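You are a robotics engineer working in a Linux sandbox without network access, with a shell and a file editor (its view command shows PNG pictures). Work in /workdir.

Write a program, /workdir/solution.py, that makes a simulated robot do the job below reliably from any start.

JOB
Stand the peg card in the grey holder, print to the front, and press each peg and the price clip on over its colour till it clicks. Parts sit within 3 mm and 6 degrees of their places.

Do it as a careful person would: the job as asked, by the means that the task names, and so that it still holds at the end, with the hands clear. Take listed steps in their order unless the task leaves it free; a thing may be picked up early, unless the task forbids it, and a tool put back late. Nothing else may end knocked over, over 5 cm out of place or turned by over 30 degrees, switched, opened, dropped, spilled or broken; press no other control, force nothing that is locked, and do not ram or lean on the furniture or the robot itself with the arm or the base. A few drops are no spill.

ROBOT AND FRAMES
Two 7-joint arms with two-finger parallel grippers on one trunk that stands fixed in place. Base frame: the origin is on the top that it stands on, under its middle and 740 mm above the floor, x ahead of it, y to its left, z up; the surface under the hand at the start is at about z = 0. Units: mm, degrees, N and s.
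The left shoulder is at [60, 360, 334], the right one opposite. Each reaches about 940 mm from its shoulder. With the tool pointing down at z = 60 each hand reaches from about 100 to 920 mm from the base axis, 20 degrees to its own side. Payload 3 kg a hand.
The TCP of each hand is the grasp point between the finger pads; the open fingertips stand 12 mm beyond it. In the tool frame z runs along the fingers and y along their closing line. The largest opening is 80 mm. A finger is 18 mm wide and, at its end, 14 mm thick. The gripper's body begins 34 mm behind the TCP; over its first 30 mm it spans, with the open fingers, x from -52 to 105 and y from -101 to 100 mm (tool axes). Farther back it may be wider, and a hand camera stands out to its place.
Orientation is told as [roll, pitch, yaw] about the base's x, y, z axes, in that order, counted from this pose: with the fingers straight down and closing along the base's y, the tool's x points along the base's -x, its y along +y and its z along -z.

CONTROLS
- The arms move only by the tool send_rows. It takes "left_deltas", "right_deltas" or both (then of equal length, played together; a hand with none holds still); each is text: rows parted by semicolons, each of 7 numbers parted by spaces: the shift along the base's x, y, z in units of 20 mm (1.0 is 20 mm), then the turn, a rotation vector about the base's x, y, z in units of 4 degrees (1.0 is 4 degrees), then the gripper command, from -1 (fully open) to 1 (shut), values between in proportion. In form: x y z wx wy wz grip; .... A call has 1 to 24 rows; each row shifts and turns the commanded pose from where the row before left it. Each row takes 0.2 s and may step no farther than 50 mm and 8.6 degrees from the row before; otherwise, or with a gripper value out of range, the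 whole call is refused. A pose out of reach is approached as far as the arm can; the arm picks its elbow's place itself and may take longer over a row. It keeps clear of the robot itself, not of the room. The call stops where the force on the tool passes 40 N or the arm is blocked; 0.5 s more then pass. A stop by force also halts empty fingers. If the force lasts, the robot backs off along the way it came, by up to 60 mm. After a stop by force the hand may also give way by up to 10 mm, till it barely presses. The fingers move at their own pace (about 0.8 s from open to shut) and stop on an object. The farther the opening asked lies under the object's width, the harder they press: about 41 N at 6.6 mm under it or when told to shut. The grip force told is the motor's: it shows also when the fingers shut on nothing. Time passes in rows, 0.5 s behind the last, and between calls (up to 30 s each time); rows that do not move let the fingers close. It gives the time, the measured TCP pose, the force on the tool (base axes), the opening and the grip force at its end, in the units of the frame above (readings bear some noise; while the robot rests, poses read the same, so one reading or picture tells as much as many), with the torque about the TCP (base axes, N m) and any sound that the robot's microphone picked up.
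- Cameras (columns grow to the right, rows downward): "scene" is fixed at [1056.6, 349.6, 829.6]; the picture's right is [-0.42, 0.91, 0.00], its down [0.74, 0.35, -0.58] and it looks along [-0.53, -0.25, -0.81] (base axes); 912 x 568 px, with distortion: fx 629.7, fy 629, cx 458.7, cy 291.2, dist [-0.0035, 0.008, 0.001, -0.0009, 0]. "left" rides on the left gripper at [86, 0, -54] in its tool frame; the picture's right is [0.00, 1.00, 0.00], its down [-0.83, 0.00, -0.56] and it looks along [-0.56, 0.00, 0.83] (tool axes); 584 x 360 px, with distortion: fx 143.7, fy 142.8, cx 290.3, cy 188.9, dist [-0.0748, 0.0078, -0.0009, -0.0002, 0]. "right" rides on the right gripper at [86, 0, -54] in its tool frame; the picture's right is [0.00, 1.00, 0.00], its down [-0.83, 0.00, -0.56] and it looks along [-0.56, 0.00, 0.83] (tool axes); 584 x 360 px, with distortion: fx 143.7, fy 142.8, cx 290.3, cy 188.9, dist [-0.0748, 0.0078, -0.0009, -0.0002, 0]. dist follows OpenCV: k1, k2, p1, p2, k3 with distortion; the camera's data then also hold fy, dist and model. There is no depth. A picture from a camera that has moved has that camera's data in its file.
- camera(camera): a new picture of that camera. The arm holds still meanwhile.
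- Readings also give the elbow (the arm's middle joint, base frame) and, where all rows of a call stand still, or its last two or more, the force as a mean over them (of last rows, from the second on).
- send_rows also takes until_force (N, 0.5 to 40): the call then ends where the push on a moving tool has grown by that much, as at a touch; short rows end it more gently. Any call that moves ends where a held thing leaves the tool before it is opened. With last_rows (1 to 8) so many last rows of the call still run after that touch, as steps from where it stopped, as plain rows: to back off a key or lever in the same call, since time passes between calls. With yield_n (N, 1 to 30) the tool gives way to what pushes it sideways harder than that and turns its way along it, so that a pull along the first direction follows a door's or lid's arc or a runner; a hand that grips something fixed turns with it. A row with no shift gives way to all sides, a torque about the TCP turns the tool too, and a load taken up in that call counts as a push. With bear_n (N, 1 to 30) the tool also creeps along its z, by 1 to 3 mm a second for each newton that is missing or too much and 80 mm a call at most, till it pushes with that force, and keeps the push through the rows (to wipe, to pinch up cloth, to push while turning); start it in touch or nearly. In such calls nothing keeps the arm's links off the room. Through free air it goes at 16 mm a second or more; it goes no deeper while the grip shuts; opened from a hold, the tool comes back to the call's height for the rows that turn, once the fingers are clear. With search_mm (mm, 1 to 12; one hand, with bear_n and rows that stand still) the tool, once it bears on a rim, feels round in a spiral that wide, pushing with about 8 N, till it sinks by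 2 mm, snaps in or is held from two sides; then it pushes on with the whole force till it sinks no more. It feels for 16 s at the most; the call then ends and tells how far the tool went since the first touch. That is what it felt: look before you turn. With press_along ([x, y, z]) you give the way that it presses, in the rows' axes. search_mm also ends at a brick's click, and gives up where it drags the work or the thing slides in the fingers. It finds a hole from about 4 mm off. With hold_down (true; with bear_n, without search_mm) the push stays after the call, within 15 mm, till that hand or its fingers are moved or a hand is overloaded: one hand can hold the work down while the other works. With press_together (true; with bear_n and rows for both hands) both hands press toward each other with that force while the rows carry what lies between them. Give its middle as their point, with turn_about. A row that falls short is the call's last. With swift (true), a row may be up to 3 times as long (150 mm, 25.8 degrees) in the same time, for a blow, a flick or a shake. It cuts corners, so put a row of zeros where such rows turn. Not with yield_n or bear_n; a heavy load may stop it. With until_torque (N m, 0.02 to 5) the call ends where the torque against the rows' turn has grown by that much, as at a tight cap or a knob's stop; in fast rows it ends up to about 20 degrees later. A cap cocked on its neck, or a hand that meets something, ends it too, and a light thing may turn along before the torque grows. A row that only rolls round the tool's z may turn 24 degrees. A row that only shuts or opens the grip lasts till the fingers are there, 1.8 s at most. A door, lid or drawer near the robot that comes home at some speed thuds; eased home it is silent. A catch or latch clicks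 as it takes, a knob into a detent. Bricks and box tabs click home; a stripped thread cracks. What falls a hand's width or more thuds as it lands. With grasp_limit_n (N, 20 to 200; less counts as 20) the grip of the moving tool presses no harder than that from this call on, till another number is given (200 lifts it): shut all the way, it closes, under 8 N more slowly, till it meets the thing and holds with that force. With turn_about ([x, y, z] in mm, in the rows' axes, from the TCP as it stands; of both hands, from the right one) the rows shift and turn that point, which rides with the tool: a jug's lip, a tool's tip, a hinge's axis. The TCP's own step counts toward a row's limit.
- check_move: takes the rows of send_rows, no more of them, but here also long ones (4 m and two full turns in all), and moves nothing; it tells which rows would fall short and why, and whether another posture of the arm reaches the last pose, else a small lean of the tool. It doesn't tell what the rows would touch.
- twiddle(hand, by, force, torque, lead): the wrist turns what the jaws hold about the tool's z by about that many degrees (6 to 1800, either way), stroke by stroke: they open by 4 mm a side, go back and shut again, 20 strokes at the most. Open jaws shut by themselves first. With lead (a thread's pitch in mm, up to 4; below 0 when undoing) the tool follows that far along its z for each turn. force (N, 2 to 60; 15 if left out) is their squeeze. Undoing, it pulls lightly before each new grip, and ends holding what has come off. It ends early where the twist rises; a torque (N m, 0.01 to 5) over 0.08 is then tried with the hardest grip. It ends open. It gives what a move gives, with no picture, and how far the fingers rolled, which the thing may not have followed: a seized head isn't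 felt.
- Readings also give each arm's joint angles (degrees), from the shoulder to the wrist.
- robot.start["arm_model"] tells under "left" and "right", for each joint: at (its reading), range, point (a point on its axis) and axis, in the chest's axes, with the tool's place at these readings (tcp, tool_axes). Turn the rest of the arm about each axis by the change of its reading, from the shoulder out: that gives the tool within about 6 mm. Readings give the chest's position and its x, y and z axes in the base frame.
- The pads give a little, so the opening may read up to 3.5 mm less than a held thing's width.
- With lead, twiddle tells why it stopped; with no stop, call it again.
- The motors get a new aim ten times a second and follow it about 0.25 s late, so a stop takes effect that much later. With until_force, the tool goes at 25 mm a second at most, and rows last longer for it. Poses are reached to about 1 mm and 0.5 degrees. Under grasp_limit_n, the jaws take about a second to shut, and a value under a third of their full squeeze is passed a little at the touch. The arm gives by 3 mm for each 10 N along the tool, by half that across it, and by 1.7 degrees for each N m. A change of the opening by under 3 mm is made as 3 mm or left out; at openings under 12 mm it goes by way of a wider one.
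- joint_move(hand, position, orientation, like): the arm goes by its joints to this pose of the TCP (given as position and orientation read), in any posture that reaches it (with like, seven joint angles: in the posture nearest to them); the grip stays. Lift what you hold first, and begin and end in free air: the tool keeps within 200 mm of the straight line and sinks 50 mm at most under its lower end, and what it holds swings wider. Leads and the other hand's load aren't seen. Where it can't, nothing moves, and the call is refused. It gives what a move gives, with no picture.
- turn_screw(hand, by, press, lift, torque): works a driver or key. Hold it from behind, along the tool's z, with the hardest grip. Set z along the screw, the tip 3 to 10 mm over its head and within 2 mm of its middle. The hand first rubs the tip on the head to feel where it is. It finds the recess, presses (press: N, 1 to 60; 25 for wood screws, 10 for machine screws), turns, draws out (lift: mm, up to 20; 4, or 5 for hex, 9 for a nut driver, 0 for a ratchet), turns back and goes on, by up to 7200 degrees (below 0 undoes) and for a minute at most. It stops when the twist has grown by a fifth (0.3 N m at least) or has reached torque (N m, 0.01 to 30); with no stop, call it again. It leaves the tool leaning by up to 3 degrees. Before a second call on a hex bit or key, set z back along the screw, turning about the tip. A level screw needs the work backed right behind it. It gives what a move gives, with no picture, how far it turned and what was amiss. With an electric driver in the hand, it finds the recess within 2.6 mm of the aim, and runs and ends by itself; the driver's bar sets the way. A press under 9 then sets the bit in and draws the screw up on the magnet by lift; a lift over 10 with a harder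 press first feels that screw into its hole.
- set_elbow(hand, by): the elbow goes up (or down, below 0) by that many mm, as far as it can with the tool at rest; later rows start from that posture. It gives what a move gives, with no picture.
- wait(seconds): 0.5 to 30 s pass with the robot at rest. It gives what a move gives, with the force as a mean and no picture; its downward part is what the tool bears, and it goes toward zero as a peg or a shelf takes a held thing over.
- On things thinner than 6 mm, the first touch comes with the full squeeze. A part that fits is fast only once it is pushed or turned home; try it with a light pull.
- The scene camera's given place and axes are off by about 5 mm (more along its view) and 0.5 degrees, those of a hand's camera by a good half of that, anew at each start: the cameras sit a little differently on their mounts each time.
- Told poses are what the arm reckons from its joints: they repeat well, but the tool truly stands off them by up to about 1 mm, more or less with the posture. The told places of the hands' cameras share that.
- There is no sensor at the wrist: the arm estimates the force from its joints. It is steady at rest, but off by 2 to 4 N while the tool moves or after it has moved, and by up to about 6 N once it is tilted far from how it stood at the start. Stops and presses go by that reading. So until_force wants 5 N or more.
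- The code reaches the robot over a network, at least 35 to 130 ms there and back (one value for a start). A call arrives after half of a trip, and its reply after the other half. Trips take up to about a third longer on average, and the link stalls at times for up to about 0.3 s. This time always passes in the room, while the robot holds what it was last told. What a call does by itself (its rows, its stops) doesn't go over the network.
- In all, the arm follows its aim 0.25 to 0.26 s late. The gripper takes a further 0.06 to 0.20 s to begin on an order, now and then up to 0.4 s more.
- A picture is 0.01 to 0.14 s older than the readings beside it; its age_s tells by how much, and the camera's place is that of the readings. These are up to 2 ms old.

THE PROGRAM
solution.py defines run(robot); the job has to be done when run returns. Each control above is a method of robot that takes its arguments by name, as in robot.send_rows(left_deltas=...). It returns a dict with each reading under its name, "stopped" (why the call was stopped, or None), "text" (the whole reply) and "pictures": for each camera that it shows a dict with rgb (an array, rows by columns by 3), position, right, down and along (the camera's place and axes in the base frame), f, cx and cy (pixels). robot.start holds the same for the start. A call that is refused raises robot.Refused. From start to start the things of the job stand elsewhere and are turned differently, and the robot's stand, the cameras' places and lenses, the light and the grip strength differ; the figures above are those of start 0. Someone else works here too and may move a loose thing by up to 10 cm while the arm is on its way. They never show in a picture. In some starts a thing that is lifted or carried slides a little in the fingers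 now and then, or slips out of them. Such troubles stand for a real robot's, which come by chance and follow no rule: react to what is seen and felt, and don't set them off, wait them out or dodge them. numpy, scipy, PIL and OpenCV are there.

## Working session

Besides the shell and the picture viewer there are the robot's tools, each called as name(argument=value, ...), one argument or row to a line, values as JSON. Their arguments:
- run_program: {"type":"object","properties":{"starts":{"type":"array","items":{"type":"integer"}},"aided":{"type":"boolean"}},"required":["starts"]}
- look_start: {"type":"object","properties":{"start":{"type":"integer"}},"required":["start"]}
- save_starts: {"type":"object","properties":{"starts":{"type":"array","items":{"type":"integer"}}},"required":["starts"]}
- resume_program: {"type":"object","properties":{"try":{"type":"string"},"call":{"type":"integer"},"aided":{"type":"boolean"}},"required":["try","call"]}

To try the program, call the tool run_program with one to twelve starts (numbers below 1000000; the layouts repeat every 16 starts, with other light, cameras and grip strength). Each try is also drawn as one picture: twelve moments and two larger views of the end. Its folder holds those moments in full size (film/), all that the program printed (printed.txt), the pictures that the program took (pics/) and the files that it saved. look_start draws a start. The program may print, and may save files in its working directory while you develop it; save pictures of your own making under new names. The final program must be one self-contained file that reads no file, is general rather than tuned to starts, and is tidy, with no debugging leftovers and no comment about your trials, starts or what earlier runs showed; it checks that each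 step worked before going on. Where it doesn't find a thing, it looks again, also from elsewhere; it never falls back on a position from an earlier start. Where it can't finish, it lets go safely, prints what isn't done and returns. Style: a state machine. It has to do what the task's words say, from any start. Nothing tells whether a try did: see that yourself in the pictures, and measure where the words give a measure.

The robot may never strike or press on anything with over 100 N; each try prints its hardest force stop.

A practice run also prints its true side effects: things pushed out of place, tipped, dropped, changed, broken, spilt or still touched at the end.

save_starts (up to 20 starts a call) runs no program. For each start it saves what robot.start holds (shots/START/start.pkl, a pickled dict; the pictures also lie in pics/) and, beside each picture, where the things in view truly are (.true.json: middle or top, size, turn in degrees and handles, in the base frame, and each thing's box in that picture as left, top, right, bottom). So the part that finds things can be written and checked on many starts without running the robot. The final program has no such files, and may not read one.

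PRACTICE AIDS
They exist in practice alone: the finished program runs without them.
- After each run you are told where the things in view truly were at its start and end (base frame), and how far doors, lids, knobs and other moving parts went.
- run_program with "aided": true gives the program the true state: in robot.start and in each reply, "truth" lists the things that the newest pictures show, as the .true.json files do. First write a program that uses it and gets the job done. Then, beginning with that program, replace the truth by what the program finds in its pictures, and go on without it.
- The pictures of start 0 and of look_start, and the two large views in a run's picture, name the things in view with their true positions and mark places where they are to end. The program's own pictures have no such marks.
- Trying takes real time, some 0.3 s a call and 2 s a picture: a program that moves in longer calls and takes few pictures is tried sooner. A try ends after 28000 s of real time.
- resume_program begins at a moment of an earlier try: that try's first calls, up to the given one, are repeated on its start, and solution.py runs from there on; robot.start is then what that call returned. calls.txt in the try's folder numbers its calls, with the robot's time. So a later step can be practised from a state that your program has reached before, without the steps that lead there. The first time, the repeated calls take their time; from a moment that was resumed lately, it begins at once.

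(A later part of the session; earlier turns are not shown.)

```bash
cd /workdir && sed -n 1000,1420p solution.py
```

```text
    def can_follow(self, legs):
        """Ask the robot whether the legs, each a list of poses, are in reach one after another."""
        for stride in itertools.count(1):
            poses = [T for leg in legs for T in leg[::-stride][::-1]]
            if len(poses) <= CALL_ROWS:
                break
        try:
            return 'fall short' not in self.robot.check_move(**self.rows([self.T] + poses))['text']
        except self.robot.Refused:
            return False

    def follow(self, poses, **options):
        """Move through the poses. Gives why the move was stopped, or None."""
        poses, self.heard = [self.T] + poses, ''
        for i in range(0, len(poses) - 1, CALL_ROWS):
            reply = self.robot.send_rows(**self.rows(poses[i:i + CALL_ROWS + 1]), **options)
            self.readings.update(reply)
            self.heard += str(reply.get('heard') or '')
            if self.held:
                self.held.thing.T = self.T @ inverse(self.held.T)
            if reply['stopped']:
                return reply['stopped']
        return None

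    def travel(self, poses):
        stopped = self.follow(poses)
        if stopped or distance(self.T, poses[-1]) > 12:
            raise Trouble(f'the {self.name} hand did not arrive: {stopped or "out of reach"}')

    def reposture(self, goal, joints):
        """Go by the joints, high above the table, which also untwists the arm."""
        orientation = Rotation.from_matrix(goal[:3, :3]).as_euler('xyz', degrees=True)
        try:
            self.readings.update(self.robot.joint_move(
                hand=self.name, position=goal[:3, 3].tolist(), orientation=orientation.tolist(), like=joints))
        except self.robot.Refused:
            self.travel(self.swing(self.T, goal))

    def move(self, goal, step=ROW_SHIFT, **options):
        return self.follow(line(self.T, goal, step), **options)

    def settle(self, goal, within=.8):
        """Make a short move in free air, and correct it if the hand is not quite there."""
        for _ in range(2):
            move, turn = step_between(self.T, goal)
            if max(np.linalg.norm(move), np.linalg.norm(turn)) > within and self.move(goal, 8):
                raise Trouble(f'the {self.name} hand was stopped')

    def push(self, goal):
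        """Move a few mm against a load, under which the arm gives way."""
        stopped = self.move(goal, 3)
        self.strain = (self.strain + np.concatenate(step_between(self.T, goal))) * (not stopped)
        return stopped

    def relax(self):
        """Take the load off that pushing has built up, and stay in place."""
        self.move(stepped(self.T, *-self.strain.reshape(2, 3)), 4)
        self.strain = np.zeros(6)

    def set_opening(self, width):
        self.asked_opening = width
        self.move(self.T)

    def look(self):
        data = self.robot.camera(camera=self.name)['pictures'][self.name]
        return Picture(data, self.mount, self.T, self.opening)

    def calibrate(self):
        """Correct the camera's mount by the pads, as they show at two openings."""
        pictures = []
        for opening in (30, 80):
            self.set_opening(opening)
            pictures.append(self.look())
        fit(pictures, {}, (), WIDE_SEARCH, calibrate=True)


# ---------------------------------------------------------------- planning the moves

TRAVEL_GAP, WORK_GAP = 14.0, 1.5    # kept from all things in free travel, and close to the work
SHOULDER_ROOM = 300.0               # a raised hand stays this far from the shoulders
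HOVER, CARD_HOVER, TRAVEL_HEIGHT = 32.0, 60.0, 220.0
NUDGES = ((0, 0), (0, 1), (0, -1), (1, 0), (-1, 0), (0, 2), (0, -2))
VIEW_SHIFTS = sorted(itertools.product((0, 40, 80, 140, 200), (0, 5, -5, 10, -10)),       # mm up, degrees round
                     key=lambda pair: pair[0] + 12 * abs(pair[1]))
WRIST_BOXES = np.array([((0, 145), (-85, 85), (152, 270)), ((40, 140), (-130, -85), (162, 255))])


def clearance(poses, boxes, things):
    """The least gap, up to 30 mm, from the boxes at these poses to the things and the table."""
    cloud = np.vstack([np.empty((0, 3))] + [thing.cloud for thing in things])
    least, outermost = 30.0, corners(boxes)
    for T in poses:
        placed = apply(T, outermost)
        low, high = placed.min(0), placed.max(0)
        near = cloud[cloud[:, 2] > low[2] - least]
        near = apply(inverse(T), near[((near > low - least) & (near < high + least)).all(1)])[:, None]
        gaps = np.linalg.norm(near - np.clip(near, boxes[..., 0], boxes[..., 1]), axis=2)
        least = min(low[2], gaps.min(initial=least))
    return least


def hand_clearance(arm, poses, opening, things):
    """The same for a hand and the wrist behind it, whose place is the less certain the more the hand leans."""
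    sway = np.outer((0, 1, 0), (-1, 1)) * tilt_of(poses[-1]) / 2
    return min(clearance(poses, hand_boxes(opening), things),
               clearance(map(arm.wrist_frame, poses), WRIST_BOXES + sway, things))


@dataclass
class Grasp:
    """A way to hold a thing: T is the hand's pose in the thing's frame."""
    thing: Thing
    T: np.ndarray
    width: float
    opening: float
    cost: float = 0.0
    tolerance: float = 2.5          # of the width
    misses: int = 0                 # attempts at fitting the thing that have failed
    origin: np.ndarray = None       # where the thing was taken from

    @property
    def hand(self):
        return self.thing.T @ self.T

    def nudge(self, size):
        """A small shift that differs from one attempt to the next."""
        return shift(*np.multiply(size, NUDGES[self.misses % len(NUDGES)]))


def card_grasps(card):
    return [Grasp(card, pose((0, 0, z), turn, lean), 3.0, 36.0, 3 * lean)
            for turn in (0, 180) for lean, z in ((0, 79), (8, 83))]


def part_grasp(part, z, turn, lean, cost, back=0.0):
    """A grasp across a part at some height. Unturned, it is by the broad sides."""
    half_length, half_width, _ = part.shape.bounds[:, 1]
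    width, room = (2 * half_length, 12) if turn % 180 else (2 * half_width, 16)
    return Grasp(part, pose(yaw=turn) @ pose((back, 0, z), 0, lean), width, width + room, cost)


def head_grasps(part):
    """Grasps from above: by the broad sides, with the fingertips if need be, or by the top of the other two."""
    top = part.shape.bounds[2, 1]
    for turn, lean in itertools.product((0, 180), (-25, -18, -10, 0, 10, 15, 18, 25, 32, 39, 46, 53)):
        cost = abs(lean) + 4 * (lean < 0)
        yield part_grasp(part, top - 8 + max(lean - 25, 0) / 3, turn, lean, cost)
        yield part_grasp(part, top + 3.5, turn + 90, lean, cost + 70)
        if lean > 40:
            yield part_grasp(part, top - 8, turn, lean, cost + 10, back=7)


def waist_grasps(part):
    top = part.shape.bounds[2, 1]
    return [part_grasp(part, top - depth, turn, lean, 25 - depth + abs(lean))
            for turn in (0, 180) for depth in (25, 18, 12) for lean in (0, 10, -10, 20, -20)]


def loose_grasps(part, card):
    """Grasps for a part that lies anyhow.

    The best are across its head and allow standing it up. Next to the card there is room only
    for fingers that close along that, and they take the part whichever way it turns between them.
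    """
    top, middle = part.shape.bounds[2, 1], part.middle[:3, 3]
    across = [part_grasp(part, z, turn, lean, cost + abs(lean) + 100 * (not -50 < lean < 62))
              for turn in range(0, 360, 90) for lean in np.arange(-180, 180, 7.5)
              for z, cost in ((top - 12, 0), (top / 2, 150), (12, 200))]
    wide = [Grasp(part, inverse(part.T) @ pose(middle, yaw + turn) @ pose((back * np.sign(lean), 0, 0), 0, lean),
                  42, 80, 500 + 5 * back, tolerance=34)
            for yaw in (heading(part.T[:3, 2]), yaw_of(card.T)) for turn in (90, -90)
            for lean in range(-54, 55, 3) for back in (0, 3, 6)]
    for grasp in across + (wide if tilt_of(part.T) > 1 else []):
        if tilt_of(grasp.hand) < 58 and abs(grasp.hand[2, 1]) < .35:
            least = max(0, WORK_GAP + 1.1 - clearance([grasp.hand], hand_boxes(grasp.opening), ()))
            for rise in np.arange(least, 13, 5):
                yield replace(grasp, T=inverse(part.T) @ raised(grasp.hand, rise),
                              cost=grasp.cost + tilt_of(grasp.hand) / 3 + 2 * rise)


class Planner:
    """Finds and follows ways for the hands that keep clear of the things in the scene."""

    def __init__(self, scene):
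        self.scene = scene

    def gap(self, arm, poses, opening, ignore=()):
        """The least gap on a way, for the hand, the wrist behind it, and what it holds."""
        held = arm.held
        things = self.scene.things(held and held.thing, *ignore)
        poses = poses[:1] + [T for A, B in zip(poses, poses[1:]) for T in line(A, B, 9)]
        gaps = [hand_clearance(arm, poses, opening, things)]
        if held:
            gaps.append(clearance(poses @ inverse(held.T), held.thing.shape.bounds[None], things))
        return min(gaps)

    def gates(self, arm, T, z, opening):
        """Poses at height z that the hand can rise to from T in a straight line."""
        away = arm.from_nearer_shoulder(T)
        missing = SHOULDER_ROOM - np.linalg.norm(away)
        gates = [at_height(T, max(z, T[2, 3]))]
        if missing > 0:
            ways = [apply(pose(yaw=turn), unit(away)) * missing * (1 + abs(turn) / 140)
                    for turn in np.array([35, 0, 70, -35, -70]) * np.sign(T[1, 3])]
            gates = [shift(*way) @ gates[0] for way in ways] + gates
        least = min(5.0, self.gap(arm, [T], opening)) - .5
        return [gate for gate in gates if arm.spans(gate) and self.gap(arm, [T, gate], opening) > least]

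    def routes(self, arm, goal, opening):
        """Ways to the goal, the lowest first: up, round the shoulder, and down."""
        start = arm.T
        low, high = sorted((start[2, 3], goal[2, 3]))
        high = max(low, min(high, TRAVEL_HEIGHT))
        for z in np.r_[high + np.array([0, 25, 50, 80, 120, 170, 230]), evenly(high, low, 60)[1:]]:
            for up, down in itertools.product(self.gates(arm, start, z, opening)[:2],
                                              self.gates(arm, goal, z, opening)[:2]):
                arc = arm.swing(up, down)
                if all(map(arm.spans, arc)) and self.gap(arm, [up] + arc, opening) > TRAVEL_GAP:
                    yield line(start, up, 36), arc, line(down, goal, 30)

    def way(self, arm, goal, opening=None, beyond=()):
        """The poses of a route that the robot says it can follow, and go on from; or None."""
        for legs in itertools.islice(self.routes(arm, goal, opening or arm.opening), 2):
            if arm.can_follow([*legs, *([T] for T in beyond)]):
                return [T for leg in legs for T in leg + leg[-1:] * (len(leg) > 1)]
        return None

    def go(self, arm, goals, room=WORK_GAP):
        """Travel to the first of the goals that is free and can be reached, and give it."""
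        for goal in filter(arm.spans, goals):
            if self.gap(arm, [goal], arm.opening) > room and (poses := self.way(arm, goal)):
                arm.travel(poses)
                return goal
        raise Trouble(f'the {arm.name} hand has no free way')

    def view(self, arm, T):
        """Take a picture from this pose, or from one near it that is in reach."""
        bearing, radius, z, roll, *lean = arm.to_polar(T)
        roll = np.clip(roll, 10 - ROLL_RANGE, ROLL_RANGE - 10)
        self.go(arm, [arm.from_polar(bearing + aside * arm.side, np.clip(radius, 300, 740), z + up, roll, *lean)
                      for up, aside in VIEW_SHIFTS], TRAVEL_GAP)
        return arm.look()


# ---------------------------------------------------------------- the job

SURVEY_VIEWS = ((280, 150, 0), (400, 190, 90), (620, 150, 90), (730, 130, 180))     # ahead, to the front, yaw
SURVEY_HEIGHT = 310.0
LOW_PARK = (400, 470, [-30, 0, 127, 0, 83, 0])      # range, height, and the joints after the first
HIGH_PARK = (380, 720, [-10, 0, 72, 0, 118, 0])
CARRY_HEIGHTS = (35, 60, 95)            # of the card's foot over the table
PLACE_ERROR, TURN_ERROR, LEAN_ERROR = 2.5, 4.5, 1.3
HARDEST_PRESS = 33.0
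CARD_SLIDING = (10, .5, 10, 1, 8, .5)   # play of a thing in the fingers
PART_SLIDING = (.4, .5, 4, .5, 6, .5)
CLEAR_SLIDE = (2, 0, 3.5, 3, 6, 3)      # less than this cannot be told from the camera's error
MOST_TROUBLES = 12                      # in a row, with no step done between them
MOST_TRIES, MOST_REGRIPS = 12, 4        # for one bar
MOST_STATES = 300


def misplacement(thing, place):
    """How far the middle of a thing is off its place, as a share of what is accepted."""
    twist = to_twist(inverse(thing.middle) @ place @ inverse(thing.T) @ thing.middle)
    return max(np.linalg.norm(twist[:3]) / PLACE_ERROR, np.linalg.norm(twist[3:]) / TURN_ERROR)


def feet_off(card, place):
    """How far the card's two lower corners are off a place at most: along, across and upward."""
    feet = np.array([(-150, 0, 0), (150, 0, 0)])
    return np.abs(apply(inverse(place) @ card.T, feet) - feet).max(0)


class Job:
    """The state machine. Each state does one step, checks it, and gives the next state.

    The card:        begin, survey, take_card, carry_card (regrip_card), stand_card, check_card
    Each part:       take_part, slide_on, press_on (regrip)
    At the end:      inspect
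    After a trouble: recover
    A missing part:  search, examine, pick_up, set_down
    """

    def __init__(self, robot):
        readings = dict(robot.start)
        self.robot = robot
        self.arms = [Arm(robot, name, readings) for name in ('left', 'right')]
        self.front_arm, self.back_arm = self.arms
        self.arm = self.front_arm
        self.scene = Scene()
        self.planner = Planner(self.scene)
        self.card_stands = False
        self.bar = None                 # the colour bar that is being served
        self.spots = []                 # where a stray part for it may be
        self.clicked, self.searched = set(), set()
        self.troubles = 0
        self.tries, self.regrips = Counter(), Counter()
        self.tried_grasps = []

    def run(self):
        state = self.begin
        try:
            for _ in range(MOST_STATES):
                state = self.step(state)
                if state is None or self.troubles > MOST_TROUBLES:
                    break
        finally:
            self.finish()

    def step(self, state):
        try:
            return state()
        except (Trouble, self.robot.Refused) as trouble:
            print(f'{state.__name__}: {trouble}')
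            self.troubles += 1
            self.tries[self.bar] += 1
            return self.recover

    # ------------------------------------------------------------ states: the card

    def begin(self):
        """The arm on the side that the print faces, where the rails stand, does most of the work."""
        hands = {arm.name: (arm.T, arm.opening) for arm in self.arms}
        plan = Plan([Picture(data, np.zeros(6), *hands.get(name, ()))
                     for name, data in self.robot.start['pictures'].items()])
        cards = plan.search(CARD_PROBES, range(0, 360, 4), 0)
        rails = plan.search(RAIL_PROBES, range(-90, 90, 6), 0, 2, 120)
        leftward = sum(-T[1, 1] for T in cards) + sum(np.clip(T[1, 3] / 150, -1, 1) for T in rails)
        if leftward < 0:
            self.swap_arms()
        for arm in self.arms:
            if arm.T[2, 3] < SURVEY_HEIGHT:
                arm.move(at_height(arm.T, SURVEY_HEIGHT))
            arm.calibrate()
        return self.survey

    def survey(self):
        scene = self.scene
        scene.survey(self.table_views(), self.card_stands)
        if self.card_stands:
            return self.take_part
        return self.check_card if scene.card_in_holder else self.take_card

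    def take_card(self):
        """A hand sees a card that it holds only edge on, so one carries while the other watches."""
        scene, before = self.scene, self.scene.card.T
        self.planner.go(self.front_arm, [scene.holder.T @ pose((x, -205, 230), 90, -25) for x in (0, 50, -50)])
        self.arm = self.back_arm
        grasp = self.approach(card_grasps(scene.card), CARD_HOVER)
        seen = fit([self.front_arm.look()], dict.fromkeys((scene.card, scene.holder), NEARLY_KNOWN),
                   scene.things(), (3, 2, 2))
        if seen[scene.card] < WELL_SEEN or distance(before, scene.card.T) > 4:
            raise Trouble('the card is not where it was')
        self.grip(grasp, CARRY_HEIGHTS[0] - REST_FLOOR)
        return self.carry_card

    def carry_card(self):
        """Carry it one short step, so low that it stays between the fingers even if it slides down."""
        arm, card, seat = self.arm, self.scene.card, self.scene.card_seat
        self.watch_card()
        if arm.held.T[2, 3] > CARD_EDGE - 10:
            return self.regrip_card
        ways = [[at_height(upright(T), z) for T in (card.T, seat)] for z in CARRY_HEIGHTS]
        level, goal = next((way for way in ways if self.planner.gap(arm, way @ arm.held.T, arm.opening) > 4), ways[0])
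        if (feet_off(card, goal) < (1, 2, 3)).all():
            return self.stand_card
        share = min(1, 15 / feet_off(card, goal).max()) * (feet_off(card, level)[2] < 3)
        arm.move(stepped(level, *np.multiply(share, step_between(level, goal))) @ arm.held.T, 8)
        return self.carry_card

    def regrip_card(self):
        """Rest a card that has slid on what is under it, and take it lower down."""
        arm, card = self.arm, self.scene.card
        self.touch_down()
        self.watch_card()
        grasp = min(card_grasps(card), key=lambda grasp: grasp.cost + arm.roll_to(grasp.hand))
        grasp.origin = arm.held.origin
        arm.set_opening(13)
        arm.held = None
        self.grip(grasp, 0)
        return self.carry_card

    def stand_card(self):
        arm, card, seat = self.arm, self.scene.card, self.scene.card_seat
        for height, aim in ((12, seat @ arm.held.nudge(.7)), (-1.5, seat)):
            arm.move(raised(aim @ arm.held.T, height), 2, until_force=7)
            self.watch_card()
            if feet_off(card, raised(seat, max(height, 0)))[2] > 3:
                arm.held.misses += 1
                raise Trouble('the card does not go into the holder')
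        self.release(CARD_HOVER)
        return self.check_card

    def check_card(self):
        scene = self.scene
        seen = scene.place_standing_card(self.card_views((-75, 75), -60))
        if seen < WELL_SEEN or distance(scene.card.T, scene.card_seat) > 4:
            raise Trouble('the card does not stand in the holder')
        self.card_stands, self.troubles = True, 0
        return self.take_part

    # ------------------------------------------------------------ states: the pegs and the clip

    def take_part(self):
        scene = self.scene
        bare = [bar for bar in range(len(BAR_PLACES)) if bar not in scene.mounted and self.tries[bar] < MOST_TRIES]
        if not bare:
            return self.inspect
        for self.bar in bare:
            if scene.lacks(self.colour) and self.colour not in self.searched:
                return self.search
        for self.bar in bare:
            if grasp := self.approach_with_either(self.options()):
                break
        else:
            return self.search
        part, before = grasp.thing, grasp.thing.T
        seen = fit([self.arm.look()], {part: (4, 4, 0, 0, 0, 1)}, scene.things())
        if seen[part] < WELL_SEEN or distance(before, part.T) > 4:
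            if self.troubles % 2:
```

```bash
cd /workdir && sed -n 1420,1805p solution.py
```

```text
            if self.troubles % 2:
                return self.doubt(part)
            raise Trouble(f'the {part.name} is not where it was')
        self.grip(grasp, HOVER)
        return self.slide_on

    def slide_on(self):
        """Carry the part over its bar, line it up with the card as that leans, and lower it."""
        arm, scene, held = self.arm, self.scene, self.arm.held
        part, depth = held.thing, slot_depth(held.thing.colour)
        seats = sorted(scene.seats(self.bar),
                       key=lambda seat: 30 * self.shortfall(arm, seat, held) + arm.roll_to(seat @ held.T))
        self.planner.go(arm, [raised(seat @ held.T, depth + 25) for seat in seats])
        for _ in range(3):
            picture = arm.look()
            self.watch_part(picture)
            seen = scene.place_standing_card([picture], LEANING)
            if seen < PARTLY_SEEN:
                raise Trouble('the card is not seen under the hand')
            seat = scene.seat(self.bar, part.T) @ held.nudge((1, 2.5))
            aside = np.linalg.norm((inverse(seat) @ part.T)[:2, 3])
            arm.settle(seat @ shift(z=depth + 13) @ held.T)
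            if aside < 4:
                break
        arm.move(seat @ shift(z=max(depth - 14, depth / 2)) @ held.T, 5, until_force=7)
        if part.T[2, 3] > seat[2, 3] + depth - 8 or not arm.holds:
            raise Trouble(f'the {part.name} does not slide on')
        return self.press_on

    def press_on(self):
        """Set the card upright by the part, and press that straight down."""
        arm, scene, held = self.arm, self.scene, self.arm.held
        part, height = held.thing, arm.T[2, 3]
        scene.card.move_to(scene.upright_card)
        seat = scene.seat(self.bar, part.T)
        short = min(self.shortfall(arm, seat, held), slot_depth(part.colour) / 2)
        arm.settle(at_height(seat @ held.T, height), 1.5)
        seen_home = part not in scene.waiting and abs(part.T[2, 3] - seat[2, 3]) < 1.5
        heard, force = self.press(seat @ held.T, short)
        went_home = part.T[2, 3] < seat[2, 3] + 6
        heard += self.release(HOVER + 18)
        if part in scene.waiting:
            scene.waiting.remove(part)
            scene.mounted[self.bar] = part
        if went_home and heard.rfind('snap') > heard.rfind('pop') or seen_home and force > HARDEST_PRESS - 3:
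            self.clicked.add(self.bar)
            self.troubles = 0
        elif 'pop' in heard:
            self.clicked.discard(self.bar)
        if self.bar in self.clicked:
            part.T = seat
        if (short or self.bar not in self.clicked) and self.regrips[self.bar] < 2:
            return self.regrip
        return self.take_part

    def regrip(self):
        """Take a part that sits on the card anew, lower down and by its broad sides."""
        self.regrips[self.bar] += 1
        self.check_parts(BAR_PLACES[self.bar] + spread(25, 2), [self.bar])
        self.grip(self.approach(waist_grasps(self.scene.mounted[self.bar]), HOVER + 18), 0)
        return self.press_on

    def inspect(self):
        scene = self.scene
        self.check_parts((-90, 0, 90), list(scene.mounted))
        wrong = self.wrong_bars()
        if abs(to_twist(inverse(scene.card_seat) @ scene.card.T)[3]) > LEAN_ERROR:
            wrong += sorted(scene.mounted, key=lambda bar: abs(BAR_PLACES[bar]))[:1]
        for self.bar in wrong:
            if self.regrips[self.bar] < MOST_REGRIPS:
                return self.regrip
        return None

    # ------------------------------------------------------------ states: putting things right

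    def recover(self):
        arm, scene = self.arm, self.scene
        if arm.holds and arm.held.thing is scene.card:
            return self.carry_card
        if arm.holds and arm.held.thing in scene.waiting:
            arm.held.misses += 1
            arm.move(raised(arm.T, 35), 15)
            return self.slide_on if arm.held.misses < 4 and tilt_of(arm.held.origin) < 1 else self.set_down
        if arm.held:
            self.release(0)
        if arm.T[2, 3] < SURVEY_HEIGHT:
            arm.move(raised(arm.T, 50), 15)
        if not scene.holder:
            self.swap_arms()
        self.park(arm)
        return self.survey

    def search(self):
        """Look all over the table and the card for a part that does not stand ready."""
        scene = self.scene
        self.searched.add(self.colour)
        self.tries[self.bar] += 1
        if self.spare_part and not scene.lacks(self.colour):
            return self.doubt(self.spare_part) if tilt_of(self.spare_part.T) > 1 else self.pick_up
        pictures = self.table_views() + self.card_views((110, -110), 60, SURVEY_HEIGHT)
        self.spots = scene.stray_spots(pictures, self.colour)
        return self.examine

    def examine(self):
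        """Look closely and from three sides at a spot where a part may be."""
        scene = self.scene
        if not self.spots:
            raise Trouble(f'no {self.colour} part is in sight')
        spot = self.spots.pop(0)
        part = scene.find_stray(self.close_views(spot), self.colour, spot)
        if part is None or not scene.is_new(part):
            return self.examine
        if (bar := scene.bar_under(part)) is not None:
            self.bar, scene.mounted[bar] = bar, part
            return self.regrip
        scene.waiting.append(part)
        if tilt_of(part.T) > 6:
            return self.pick_up
        part.T = upright(part.middle) @ inverse(part.middle) @ part.T
        return self.take_part

    def pick_up(self):
        """Take a part that lies, or that stands where no grasp allows fitting it."""
        part = self.spare_part
        ways = [(arm, grasp) for grasp in loose_grasps(part, self.scene.card) for arm in self.arms]
        grasp = self.approach_with_either(way for room in (2.5, 1.5, .3) for way in self.feasible(ways, HOVER, room))
        if not grasp:
            print(f'pick_up: the {part.name} is out of reach')
            return self.take_part
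        self.grip(grasp, HOVER + 15)
        return self.set_down

    def set_down(self):
        """Stand the part in the open. If the grasp does not allow that, lay it so that the next one will."""
        arm, held, things = self.arm, self.arm.held, self.scene.things(self.arm.held.thing)
        places = [pose(spot, arm.to_polar(pose(spot))[0] + turn)
                  for turn in sorted(range(-180, 180, 30), key=abs) for spot in self.scene.free_spots()[:10]]
        can_stand = clearance([held.T], hand_boxes(held.opening), ()) > 3 and tilt_of(held.T) < 62
        on_side = min((pose(pitch=90) @ pose(yaw=spin) @ held.T for spin in range(0, 360, 90)), key=tilt_of)
        retake = pose((22, 0, 28), 0, 45)
        goals = [place @ held.T for place in places if can_stand]
        goals += [place @ at_height(on_side, 20) for place in places
                  if arm.spans(place @ retake) and clearance([place @ retake], hand_boxes(36), things) > 12]
        goals += [pose(place[:3, 3] - arm.T[:3, 3]) @ raised(arm.T, 50) for place in places[:10]]
        free = (goal for goal in goals if hand_clearance(arm, [goal], held.opening, things) > 2)
        self.planner.go(arm, (raised(goal, HOVER) for goal in free), 20)
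        self.touch_down()
        self.release(HOVER)
        return self.doubt(held.thing)

    def finish(self):
        """Put back what is still held, take the hands away, and tell what is not done."""
        arm, scene = self.arm, self.scene
        if arm.holds and arm.held.thing not in scene.mounted.values():
            with suppress(Trouble, self.robot.Refused):
                self.planner.go(arm, [raised(arm.held.origin @ arm.held.T, HOVER)])
            self.touch_down()
        if arm.held:
            self.release(CARD_HOVER)
        for arm in self.arms:
            with suppress(Trouble, self.robot.Refused):
                self.park(arm)
        if not self.card_stands:
            print('Not done: the card does not stand in the holder, and no part is on it.')
            return
        for bar, colour in enumerate(scene.bar_colours):
            if bar not in scene.mounted or bar in self.wrong_bars():
                print(f'Not done: no {colour} part sits clicked and straight over bar {bar + 1}.')

    # ------------------------------------------------------------ choosing arms and grasps

    @property
    def colour(self):
        return self.scene.bar_colours[self.bar]

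    @property
    def spare_part(self):
        """Of the waiting parts for the bar, the one that was found last; or None."""
        return next((part for part in reversed(self.scene.waiting) if part.colour == self.colour), None)

    def swap_arms(self):
        self.front_arm, self.back_arm = self.back_arm, self.front_arm

    def make_ready(self, arm, target=None):
        """Take the other arm out of this one's way, and untwist this one."""
        other, = (each for each in self.arms if each is not arm)
        self.park(other, target)
        if arm.twisted:
            self.park(arm)

    def park(self, arm, target=None):
        """Raise an arm out of the way. Its shoulder is slimmest toward where it points."""
        bearing, (radius, z, joints) = 0.0, HIGH_PARK if arm is self.front_arm else LOW_PARK
        if target is not None and arm.to_polar(target)[1] < SHOULDER_ROOM:
            bearing, (radius, z, joints) = float(arm.to_polar(target)[0]), HIGH_PARK
        goal = arm.from_polar(bearing, radius, z, 45 * arm.side, 0, 0)
        if distance(arm.T, goal) > 60:
            if arm.T[2, 3] < 380:
                self.rise(arm)
            arm.reposture(goal, [-bearing, *joints])

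    def rise(self, arm):
        """Go high up and toward the arm's own side; failing that, straight up as far as it gets."""
        bearing, _, _, roll, *_ = arm.to_polar(arm.T)
        try:
            self.planner.go(arm, [arm.from_polar(bearing * share, 450, 420, roll * .8, 0, 0) for share in (.7, 0)])
        except Trouble:
            arm.move(at_height(arm.T, 420), 20)
            if arm.T[2, 3] < TRAVEL_HEIGHT:
                raise

    def effort(self, arm, grasp):
        failures = sum(np.abs(to_twist(inverse(T) @ grasp.hand)).max() < 5 for T in self.tried_grasps)
        in_the_open = min(self.front_arm.to_polar(grasp.hand)[1], SHOULDER_ROOM)
        return (grasp.cost + arm.roll_to(grasp.hand) / 60 + 25 * (arm is not self.arm)
                + 10 * (arm is not self.front_arm) + 60 * failures + in_the_open / 4)

    def feasible(self, ways, hover, room=WORK_GAP + 1):
        """Those pairs of an arm and a grasp for which there is room, the easiest first."""
        ways = [(arm, grasp) for arm, grasp in ways if arm.spans(grasp.hand)]
        for arm, grasp in sorted(ways, key=lambda way: self.effort(*way)):
            descent = [raised(grasp.hand, hover), grasp.hand]
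            if self.planner.gap(arm, descent, grasp.opening, [grasp.thing]) > room:
                yield arm, grasp

    def options(self):
        """Ways to take a standing part so that it can be put on the bar."""
        ready = [part for part in self.scene.waiting if part.colour == self.colour and tilt_of(part.T) < 1]
        ways = [(arm, grasp) for part in ready for grasp in head_grasps(part) for arm in self.arms]
        return ((arm, grasp) for arm, grasp in self.feasible(ways, HOVER)
                if any(self.shortfall(arm, seat, grasp) < np.inf for seat in self.scene.seats(self.bar)))

    def shortfall(self, arm, seat, grasp):
        """How far short of its seat a part must be let go, for the hand to keep clear."""
        things = self.scene.things(grasp.thing)
        for height, lowest in ((0, -3), (11, 11), (16, 16)):
            T = raised(seat @ grasp.T, lowest)
            stays_on = height <= slot_depth(grasp.thing.colour) / 2
            if stays_on and arm.spans(T) and clearance([T], hand_boxes(grasp.opening), things) > WORK_GAP:
                return height
        return np.inf

    def reach_over(self, arm, grasp, hover):
        """Travel to over the grasp, if the hand can go down from there with some reach to spare."""
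        spare = shift(*-3 * unit(arm.from_nearer_shoulder(grasp.hand))) @ raised(grasp.hand, -3)
        way = self.planner.way(arm, raised(grasp.hand, hover), max(grasp.opening, arm.opening), [grasp.hand, spare])
        if way:
            self.arm, arm.asked_opening = arm, grasp.opening
            arm.travel(way)
        return bool(way)

    def approach(self, grasps, hover):
        """Bring the working hand over the best of the grasps, and give that."""
        for arm, grasp in self.feasible([(self.arm, grasp) for grasp in grasps], hover):
            if self.reach_over(arm, grasp, hover):
                return grasp
        raise Trouble(f'the {grasps[0].thing.name} is out of reach')

    def approach_with_either(self, ways):
        """Bring a hand over its grasp by the first of the ways that works, and give that; or None."""
        for arm, grasp in ways:
            self.make_ready(arm, grasp.hand)
            if self.reach_over(arm, grasp, HOVER):
                return grasp
        return None

    # ------------------------------------------------------------ looking

    def views(self, places):
        self.arm = self.front_arm
        self.make_ready(self.arm)
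        return [self.planner.view(self.arm, T) for T in places]

    def table_views(self):
        """After a trouble they are taken from other places."""
        side, ahead = self.front_arm.side, 15 * self.troubles
        return self.views(pose((x + ahead, side * y, SURVEY_HEIGHT), -side * yaw) for x, y, yaw in SURVEY_VIEWS)

    def card_views(self, xs, y=-30, z=205):
        return self.views(self.scene.holder.T @ pose((x, y, z), 90) for x in xs)

    def close_views(self, spot):
        outward = heading(spot - apply(self.scene.holder.T, (0, -150, 0)))
        return self.views(pose(spot, outward + turn) @ shift(-20, 0, 90) for turn in (-90, 0, 90))

    def doubt(self, part):
        """Forget a part, and give the state that looks for it where it was thought to be."""
        self.scene.waiting.remove(part)
        self.spots = [part.middle[:3, 3]]
        return self.examine

    def watch_card(self):
        """Measure how the card lies in the hand."""
        arm, held = self.arm, self.arm.held
        card = held.thing
        guesses = [arm.T @ pose((x, 0, z), 0, pitch) @ inverse(held.T)
                   for pitch in (0, 7, -7, 14, -14) for x, z in ((0, 0), (0, -15), (0, -30), (10, 0), (-10, 0))]
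        seen = best_fit([self.front_arm.look()], card, guesses, CARD_SLIDING, self.scene.things(),
                        WIDE_SEARCH[1:], .8, held.T)
        if seen < WELL_SEEN or not arm.holds:
            raise Trouble('the card is not seen in the hand')
        held.T = inverse(card.T) @ arm.T

    def watch_part(self, picture):
        """Measure how the part lies in the hand. A slide aside looks like one down, which is likelier."""
        arm, held = self.arm, self.arm.held
        part = held.thing
        guesses = [arm.T @ pose((0, 0, z), 0, pitch) @ inverse(held.T) for pitch in (0, 12, -12) for z in (0, -6, -12)]
        seen = best_fit([picture], part, guesses, PART_SLIDING, self.scene.things(),
                        (6, 4, 2.5, 1.5, 1.5), .75, held.T)
        slide = to_twist(inverse(arm.T) @ part.T @ held.T)
        if seen < .5 or not arm.holds:
            raise Trouble(f'the {part.name} is not seen in the hand')
        held.T = held.T @ inverse(from_twist(slide * (np.abs(slide) > CLEAR_SLIDE)))
        part.T = arm.T @ inverse(held.T)

    def check_parts(self, xs, bars):
        scene, pictures = self.scene, self.card_views(xs)
        scene.place_standing_card(pictures)
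        for bar in bars:
            seen = scene.place_mounted_part(pictures, bar)
            if seen < .5:
                self.clicked.discard(bar)
                raise Trouble(f'the {scene.mounted.pop(bar).name} is not on the card')

    def wrong_bars(self):
        scene = self.scene
        return [bar for bar, part in scene.mounted.items()
                if bar not in self.clicked or part.colour != scene.bar_colours[bar]
                or misplacement(part, scene.seat(bar, part.T)) > 1]

    # ------------------------------------------------------------ handling

    def grip(self, grasp, lift):
        arm, name = self.arm, grasp.thing.name
        self.tried_grasps.append(grasp.hand)
        self.searched.discard(grasp.thing.colour)
        arm.settle(at_height(grasp.hand, arm.T[2, 3] - 8), 1.5)
        if arm.move(grasp.hand, 6, until_force=9) or distance(arm.T, grasp.hand) > 4:
            raise Trouble(f'the fingers do not get down to the {name}')
        arm.settle(grasp.hand, 1.2)
        arm.set_opening(0)
        error = (inverse(grasp.hand) @ arm.T)[:3, 3]
        arm.held = replace(grasp, T=grasp.T @ shift(error[0], 0, error[2]),
                           origin=grasp.thing.T if lift else grasp.origin)
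        if not arm.holds:
            raise Trouble(f'the fingers missed the {name}')
        stopped = lift and arm.move(raised(arm.T, lift), 10)
        if stopped or not arm.holds:
            raise Trouble(f'the {name} did not come up')

    def press(self, home, short):
        """Push down by steps till the part clicks or is that far short of home. Gives the sounds and the force."""
        arm, heard, force = self.arm, '', 0.0
        for _ in range(25):
            height, spare = arm.T[2, 3] - home[2, 3], HARDEST_PRESS - arm.force[2]
            if height < (short + .7 if short else -3) or spare < 0:
                break
            last = 'snap' in heard
            step = min(2 if last else 3.5, 1 + spare / 3)
            stopped = arm.push(raised(home, max(height - step, short - 1 if short else -5)))
            heard, force = heard + arm.heard, max(force, arm.force[2])
            if stopped or last:
                break
        arm.relax()
        return heard + arm.heard, force

    def touch_down(self):
        """Lower what the hand holds till it rests on something."""
        arm = self.arm
        hand = apply(arm.T, corners(hand_boxes(arm.held.opening)))
        drop = min(arm.held.thing.cloud[:, 2].min() + .5, hand[:, 2].min() - 2)
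        arm.move(raised(arm.T, -drop), 3, until_force=6)

    def release(self, rise):
        """Let go and rise. Gives the sounds."""
        arm = self.arm
        opening, arm.held = arm.held.opening, None
        arm.set_opening(opening)
        heard = arm.heard
        arm.move(raised(arm.T, rise), 16)
        return heard + arm.heard


def run(robot):
    Job(robot).run()
```

run_program(
  starts=[8000,8001,8002,8003,8004,8005,8006,8007],
)

```text
start 8000: the program ran to its end; ended at 580 s after 480 calls; force stops 0; side effects: none; picture: runs/033_start8000/film.png
truly, at the start (base frame, mm): peg card middle [466.0, -31.0, 65.0], turned 173.0 degrees; red peg middle [685.0, 178.0, 46.0], turned -168.0 degrees; yellow peg middle [861.0, 216.0, 46.0], turned -168.0 degrees; green peg middle [203.0, 229.0, 46.0], turned 172.0 degrees; blue peg middle [274.0, 219.0, 46.0], turned 172.0 degrees; red peg middle [167.0, 234.0, 46.0], turned 172.0 degrees; yellow peg middle [756.0, 193.0, 46.0], turned -168.0 degrees; green peg middle [826.0, 208.0, 46.0], turned -168.0 degrees; blue peg middle [310.0, 214.0, 46.0], turned 172.0 degrees; red peg middle [238.0, 224.0, 46.0], turned 172.0 degrees; yellow peg middle [791.0, 200.0, 46.0], turned -168.0 degrees; green peg middle [132.0, 239.0, 46.0], turned 172.0 degrees; blue peg middle [720.0, 185.0, 46.0], turned -168.0 degrees; price clip middle [312.0, 114.0, 38.0], turned -174.0 degrees; leaflet middle [474.0, -225.0, 133.0], turned 169.0 degrees; card rest middle [466.0, -31.0, 14.0], turned 173.0 degrees
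truly, at the end (base frame, mm): peg card middle [499.0, 50.0, 63.0], turned -180.0 degrees; red peg middle [548.0, 50.0, 109.0], turned 180.0 degrees; yellow peg middle [443.0, 50.0, 109.0], turned -180.0 degrees; green peg middle [507.0, 50.0, 109.0], turned 180.0 degrees; blue peg middle [485.0, 50.0, 109.0], turned 179.0 degrees; red peg middle [465.0, 50.0, 109.0], turned -180.0 degrees; yellow peg middle [611.0, 50.0, 109.0], turned -180.0 degrees; green peg middle [590.0, 50.0, 109.0], turned -180.0 degrees; blue peg middle [570.0, 50.0, 109.0], turned 180.0 degrees; red peg middle [632.0, 50.0, 109.0], turned -180.0 degrees; yellow peg middle [527.0, 50.0, 109.0], turned -179.0 degrees; green peg middle [423.0, 50.0, 109.0], turned -180.0 degrees; blue peg middle [401.0, 50.0, 109.0], turned 180.0 degrees; price clip middle [371.0, 49.0, 117.0], turned 180.0 degrees; leaflet middle [474.0, -225.0, 133.0], turned 169.0 degrees

start 8001: the program ran to its end; ended at 538 s after 439 calls; force stops 0; side effects: none; picture: runs/033_start8001/film.png
truly, at the start (base frame, mm): peg card middle [526.0, 59.0, 65.0], turned 5.0 degrees; red peg middle [288.0, -172.0, 46.0], turned 5.0 degrees; yellow peg middle [109.0, -187.0, 46.0], turned 5.0 degrees; green peg middle [732.0, -201.0, 46.0], turned -26.0 degrees; blue peg middle [667.0, -169.0, 46.0], turned -26.0 degrees; red peg middle [764.0, -217.0, 46.0], turned -26.0 degrees; yellow peg middle [216.0, -178.0, 46.0], turned 5.0 degrees; green peg middle [145.0, -184.0, 46.0], turned 5.0 degrees; blue peg middle [635.0, -153.0, 46.0], turned -26.0 degrees; red peg middle [700.0, -185.0, 46.0], turned -26.0 degrees; yellow peg middle [181.0, -181.0, 46.0], turned 5.0 degrees; green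 peg middle [796.0, -233.0, 46.0], turned -26.0 degrees; blue peg middle [252.0, -175.0, 46.0], turned 5.0 degrees; price clip middle [826.0, 38.0, 38.0], turned 4.0 degrees; leaflet middle [575.0, 235.0, 133.0], turned -7.0 degrees; card rest middle [526.0, 59.0, 14.0], turned 5.0 degrees
truly, at the end (base frame, mm): peg card middle [501.0, -50.0, 63.0], turned 0.0 degrees; red peg middle [368.0, -50.0, 109.0], turned 0.0 degrees; yellow peg middle [556.0, -50.0, 109.0], turned 0.0 degrees; green peg middle [409.0, -50.0, 109.0], turned 0.0 degrees; blue peg middle [429.0, -50.0, 109.0], turned 0.0 degrees; red peg middle [535.0, -50.0, 109.0], turned 0.0 degrees; yellow peg middle [387.0, -50.0, 109.0], turned 0.0 degrees; green peg middle [577.0, -50.0, 109.0], turned 1.0 degrees; blue peg middle [598.0, -50.0, 109.0], turned -1.0 degrees; red peg middle [452.0, -50.0, 109.0], turned 0.0 degrees; yellow peg middle [472.0, -50.0, 109.0], turned 0.0 degrees; green peg middle [493.0, -50.0, 109.0], turned 0.0 degrees; blue peg middle [513.0, -50.0, 109.0], turned 0.0 degrees; price clip middle [629.0, -50.0, 117.0], turned 0.0 degrees; leaflet middle [575.0, 235.0, 133.0], turned -7.0 degrees

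start 8002: the program ran to its end; ended at 565 s after 491 calls; force stops 0; side effects: none; picture: runs/033_start8002/film.png
truly, at the start (base frame, mm): peg card middle [482.0, -21.0, 65.0], turned 0.0 degrees; red peg middle [339.0, -255.0, 46.0], turned 28.0 degrees; yellow peg middle [181.0, -341.0, 46.0], turned 28.0 degrees; green peg middle [618.0, -201.0, 46.0], turned 5.0 degrees; blue peg middle [547.0, -207.0, 46.0], turned 5.0 degrees; red peg middle [654.0, -197.0, 46.0], turned 5.0 degrees; yellow peg middle [276.0, -289.0, 46.0], turned 28.0 degrees; green peg middle [212.0, -324.0, 46.0], turned 28.0 degrees; blue peg middle [511.0, -211.0, 46.0], turned 5.0 degrees; red peg middle [582.0, -204.0, 46.0], turned 5.0 degrees; yellow peg middle [244.0, -307.0, 46.0], turned 28.0 degrees; green peg middle [690.0, -194.0, 46.0], turned 5.0 degrees; blue peg middle [307.0, -272.0, 46.0], turned 28.0 degrees; price clip middle [706.0, -105.0, 38.0], turned 26.0 degrees; leaflet middle [508.0, 187.0, 133.0], turned 10.0 degrees; card rest middle [482.0, -21.0, 14.0], turned 0.0 degrees
truly, at the end (base frame, mm): peg card middle [450.0, -100.0, 63.0], turned 0.0 degrees; red peg middle [317.0, -100.0, 109.0], turned 0.0 degrees; yellow peg middle [505.0, -100.0, 109.0], turned 0.0 degrees; green peg middle [526.0, -100.0, 109.0], turned 1.0 degrees; blue peg middle [548.0, -100.0, 109.0], turned 0.0 degrees; red peg middle [401.0, -100.0, 109.0], turned 0.0 degrees; yellow peg middle [422.0, -100.0, 109.0], turned 0.0 degrees; green peg middle [443.0, -100.0, 109.0], turned 0.0 degrees; blue peg middle [380.0, -100.0, 109.0], turned 0.0 degrees; red peg middle [485.0, -100.0, 109.0], turned 180.0 degrees; yellow peg middle [337.0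, -100.0, 109.0], turned 0.0 degrees; green peg middle [359.0, -100.0, 109.0], turned 0.0 degrees; blue peg middle [463.0, -100.0, 109.0], turned -1.0 degrees; price clip middle [578.0, -100.0, 117.0], turned 0.0 degrees; leaflet middle [508.0, 187.0, 133.0], turned 10.0 degrees

start 8003: the program ran to its end; ended at 546 s after 466 calls; force stops 0; side effects: none; picture: runs/033_start8003/film.png
truly, at the start (base frame, mm): peg card middle [466.0, -2.0, 65.0], turned 10.0 degrees; red peg middle [481.0, -215.0, 46.0], turned -9.0 degrees; yellow peg middle [303.0, -187.0, 46.0], turned -9.0 degrees; green peg middle [774.0, -192.0, 46.0], turned 5.0 degrees; blue peg middle [702.0, -199.0, 46.0], turned 5.0 degrees; red peg middle [810.0, -189.0, 46.0], turned 5.0 degrees; yellow peg middle [410.0, -204.0, 46.0], turned -9.0 degrees; green peg middle [338.0, -192.0, 46.0], turned -9.0 degrees; blue peg middle [666.0, -202.0, 46.0], turned 5.0 degrees; red peg middle [738.0, -196.0, 46.0], turned 5.0 degrees; yellow peg middle [374.0, -198.0, 46.0], turned -9.0 degrees; green peg middle [846.0, -186.0, 46.0], turned 5.0 degrees; blue peg middle [445.0, -209.0, 46.0], turned -9.0 degrees; price clip middle [812.0, -3.0, 38.0], turned 32.0 degrees; leaflet middle [517.0, 276.0, 133.0], turned 20.0 degrees; peg rail middle [392.0, -201.0, 15.0], turned -9.0 degrees
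truly, at the end (base frame, mm): peg card middle [551.0, -100.0, 63.0], turned 0.0 degrees; red peg middle [584.0, -100.0, 109.0], turned 0.0 degrees; yellow peg middle [437.0, -100.0, 109.0], turned 0.0 degrees; green peg middle [542.0, -100.0, 109.0], turned 0.0 degrees; blue peg middle [564.0, -100.0, 109.0], turned 180.0 degrees; red peg middle [416.0, -100.0, 110.0], turned 0.0 degrees; yellow peg middle [605.0, -100.0, 109.0], turned 0.0 degrees; green peg middle [458.0, -100.0, 109.0], turned -1.0 degrees; blue peg middle [647.0, -100.0, 109.0], turned 0.0 degrees; red peg middle [500.0, -100.0, 109.0], turned 0.0 degrees; yellow peg middle [522.0, -100.0, 109.0], turned 0.0 degrees; green peg middle [626.0, -100.0, 109.0], turned 0.0 degrees; blue peg middle [479.0, -100.0, 109.0], turned 0.0 degrees; price clip middle [679.0, -100.0, 117.0], turned 0.0 degrees; leaflet middle [517.0, 276.0, 133.0], turned 20.0 degrees

start 8004: the program ran to its end; ended at 871 s after 624 calls; force stops 0; side effects: none; picture: runs/033_start8004/film.png
truly, at the start (base frame, mm): peg card middle [569.0, 49.0, 65.0], turned 2.0 degrees; red peg middle [268.0, -222.0, 46.0], turned -37.0 degrees; yellow peg middle [126.0, -112.0, 46.0], turned -37.0 degrees; green peg middle [768.0, -185.0, 46.0], turned 29.0 degrees; blue peg middle [705.0, -220.0, 46.0], turned 29.0 degrees; red peg middle [800.0, -168.0, 46.0], turned 29.0 degrees; yellow peg middle [211.0, -178.0, 46.0], turned -37.0 degrees; green peg middle [154.0, -134.0, 46.0], turned -37.0 degrees; blue peg middle [673.0, -237.0, 46.0], turned 29.0 degrees; red peg middle [736.0, -202.0, 46.0], turned 29.0 degrees; yellow peg middle [183.0, -156.0, 46.0], turned -37.0 degrees; green peg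 middle [831.0, -150.0, 46.0], turned 29.0 degrees; blue peg middle [240.0, -200.0, 46.0], turned -37.0 degrees; price clip middle [732.0, -13.0, 38.0], turned -19.0 degrees; leaflet middle [583.0, 253.0, 133.0], turned -12.0 degrees; card rest middle [569.0, 49.0, 14.0], turned 2.0 degrees
truly, at the end (base frame, mm): peg card middle [501.0, -50.0, 63.0], turned 0.0 degrees; red peg middle [536.0, -50.0, 109.0], turned 180.0 degrees; yellow peg middle [389.0, -50.0, 109.0], turned 0.0 degrees; green peg middle [410.0, -50.0, 109.0], turned 0.0 degrees; blue peg middle [431.0, -50.0, 109.0], turned 1.0 degrees; red peg middle [451.0, -50.0, 109.0], turned 0.0 degrees; yellow peg middle [471.0, -50.0, 109.0], turned 0.0 degrees; green peg middle [493.0, -50.0, 109.0], turned 0.0 degrees; blue peg middle [599.0, -51.0, 109.0], turned 0.0 degrees; red peg middle [366.0, -50.0, 109.0], turned 0.0 degrees; yellow peg middle [556.0, -51.0, 109.0], turned 0.0 degrees; green peg middle [578.0, -50.0, 109.0], turned 0.0 degrees; blue peg middle [514.0, -50.0, 109.0], turned 0.0 degrees; price clip middle [629.0, -51.0, 117.0], turned 0.0 degrees; leaflet middle [583.0, 253.0, 133.0], turned -12.0 degrees
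slide_on: the left hand did not arrive: stopped in row 4 (left hand): the held thing left the tool; the commanded pose is now the measured one
slide_on: the right hand did not arrive: stopped in row 15 (right hand): the held thing left the tool; the commanded pose is now the measured one

start 8005: the program ran to its end; ended at 484 s after 416 calls; force stops 0; side effects: none; picture: runs/033_start8005/film.png
truly, at the start (base frame, mm): peg card middle [577.0, 29.0, 65.0], turned 6.0 degrees; red peg middle [382.0, -250.0, 46.0], turned -12.0 degrees; yellow peg middle [206.0, -211.0, 46.0], turned -12.0 degrees; green peg middle [712.0, -263.0, 46.0], turned -21.0 degrees; blue peg middle [645.0, -237.0, 46.0], turned -21.0 degrees; red peg middle [746.0, -276.0, 46.0], turned -21.0 degrees; yellow peg middle [311.0, -234.0, 46.0], turned -12.0 degrees; green peg middle [241.0, -219.0, 46.0], turned -12.0 degrees; blue peg middle [612.0, -224.0, 46.0], turned -21.0 degrees; red peg middle [679.0, -250.0, 46.0], turned -21.0 degrees; yellow peg middle [276.0, -227.0, 46.0], turned -12.0 degrees; green peg middle [780.0, -289.0, 46.0], turned -21.0 degrees; blue peg middle [346.0, -242.0, 46.0], turned -12.0 degrees; price clip middle [732.0, -129.0, 38.0], turned -28.0 degrees; leaflet middle [536.0, 201.0, 133.0], turned 2.0 degrees; card rest middle [577.0, 29.0, 14.0], turned 6.0 degrees
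truly, at the end (base frame, mm): peg card middle [500.0, -50.0, 63.0], turned 0.0 degrees; red peg middle [451.0, -50.0, 109.0], turned 0.0 degrees; yellow peg middle [555.0, -50.0, 109.0], turned 0.0 degrees; green peg middle [407.0, -50.0, 109.0], turned 1.0 degrees; blue peg middle [597.0, -50.0, 109.0], turned 0.0 degrees; red peg middle [534.0, -50.0, 109.0], turned 0.0 degrees; yellow peg middle [387.0, -50.0, 109.0], turned 0.0 degrees; green peg middle [576.0, -50.0, 109.0], turned 0.0 degrees; blue peg middle [428.0, -50.0, 109.0], turned 0.0 degrees; red peg middle [367.0, -50.0, 109.0], turned 0.0 degrees; yellow peg middle [471.0, -50.0, 109.0], turned 0.0 degrees; green peg middle [493.0, -50.0, 109.0], turned 0.0 degrees; blue peg middle [513.0, -50.0, 109.0], turned 0.0 degrees; price clip middle [628.0, -50.0, 117.0], turned 0.0 degrees; leaflet middle [536.0, 201.0, 133.0], turned 2.0 degrees

start 8006: the program ran to its end; ended at 626 s after 517 calls; force stops 0; side effects: none; picture: runs/033_start8006/film.png
truly, at the start (base frame, mm): peg card middle [476.0, 40.0, 65.0], turned 1.0 degrees; red peg middle [402.0, -269.0, 46.0], turned -4.0 degrees; yellow peg middle [223.0, -256.0, 46.0], turned -4.0 degrees; green peg middle [709.0, -145.0, 46.0], turned -11.0 degrees; blue peg middle [639.0, -131.0, 46.0], turned -11.0 degrees; red peg middle [745.0, -152.0, 46.0], turned -11.0 degrees; yellow peg middle [330.0, -264.0, 46.0], turned -4.0 degrees; green peg middle [258.0, -258.0, 46.0], turned -4.0 degrees; blue peg middle [603.0, -124.0, 46.0], turned -11.0 degrees; red peg middle [674.0, -138.0, 46.0], turned -11.0 degrees; yellow peg middle [294.0, -261.0, 46.0], turned -4.0 degrees; green peg middle [780.0,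 -159.0, 46.0], turned -11.0 degrees; blue peg middle [366.0, -266.0, 46.0], turned -4.0 degrees; price clip middle [754.0, 18.0, 38.0], turned -10.0 degrees; peg rail middle [312.0, -262.0, 15.0], turned -4.0 degrees; card rest middle [476.0, 40.0, 14.0], turned 1.0 degrees
truly, at the end (base frame, mm): peg card middle [500.0, -50.0, 63.0], turned 0.0 degrees; red peg middle [366.0, -50.0, 109.0], turned 0.0 degrees; yellow peg middle [554.0, -50.0, 109.0], turned 0.0 degrees; green peg middle [408.0, -50.0, 109.0], turned 0.0 degrees; blue peg middle [513.0, -50.0, 109.0], turned 0.0 degrees; red peg middle [534.0, -50.0, 109.0], turned 0.0 degrees; yellow peg middle [387.0, -50.0, 109.0], turned 0.0 degrees; green peg middle [576.0, -50.0, 109.0], turned 180.0 degrees; blue peg middle [597.0, -50.0, 109.0], turned 0.0 degrees; red peg middle [451.0, -50.0, 109.0], turned 0.0 degrees; yellow peg middle [471.0, -50.0, 109.0], turned 0.0 degrees; green peg middle [491.0, -50.0, 109.0], turned 0.0 degrees; blue peg middle [430.0, -50.0, 109.0], turned 0.0 degrees; price clip middle [628.0, -50.0, 117.0], turned 0.0 degrees; leaflet middle [545.0, 321.0, 133.0], turned -1.0 degrees
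slide_on: the right hand did not arrive: stopped in row 9 (right hand): the held thing left the tool; the commanded pose is now the measured one

start 8007: the program ran to its end; ended at 475 s after 413 calls; force stops 0; side effects: none; picture: runs/033_start8007/film.png
truly, at the start (base frame, mm): peg card middle [587.0, 38.0, 65.0], turned 1.0 degrees; red peg middle [310.0, -135.0, 46.0], turned 22.0 degrees; yellow peg middle [143.0, -203.0, 46.0], turned 22.0 degrees; green peg middle [690.0, -196.0, 46.0], turned 6.0 degrees; blue peg middle [618.0, -204.0, 46.0], turned 6.0 degrees; red peg middle [726.0, -192.0, 46.0], turned 6.0 degrees; yellow peg middle [243.0, -162.0, 46.0], turned 22.0 degrees; green peg middle [176.0, -189.0, 46.0], turned 22.0 degrees; blue peg middle [582.0, -208.0, 46.0], turned 6.0 degrees; red peg middle [654.0, -200.0, 46.0], turned 6.0 degrees; yellow peg middle [209.0, -176.0, 46.0], turned 22.0 degrees; green peg middle [761.0, -188.0, 46.0], turned 6.0 degrees; blue peg middle [276.0, -149.0, 46.0], turned 22.0 degrees; price clip middle [755.0, -96.0, 38.0], turned -7.0 degrees; leaflet middle [508.0, 210.0, 133.0], turned -8.0 degrees; card rest middle [587.0, 38.0, 14.0], turned 1.0 degrees
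truly, at the end (base frame, mm): peg card middle [499.0, -50.0, 63.0], turned 0.0 degrees; red peg middle [449.0, -50.0, 109.0], turned 0.0 degrees; yellow peg middle [553.0, -50.0, 109.0], turned 0.0 degrees; green peg middle [408.0, -50.0, 109.0], turned 0.0 degrees; blue peg middle [595.0, -50.0, 109.0], turned 1.0 degrees; red peg middle [364.0, -50.0, 109.0], turned 0.0 degrees; yellow peg middle [470.0, -50.0, 109.0], turned 0.0 degrees; green peg middle [574.0, -50.0, 109.0], turned 0.0 degrees; blue peg middle [511.0, -50.0, 109.0], turned 0.0 degrees; red peg middle [532.0, -50.0, 109.0], turned 0.0 degrees; yellow peg middle [386.0, -50.0, 109.0], turned 0.0 degrees; green peg middle [490.0, -50.0, 110.0], turned 0.0 degrees; blue peg middle [427.0, -50.0, 109.0], turned 0.0 degrees; price clip middle [627.0, -50.0, 117.0], turned 0.0 degrees; leaflet middle [508.0, 210.0, 133.0], turned -8.0 degrees
stand_card: the card does not go into the holder
```

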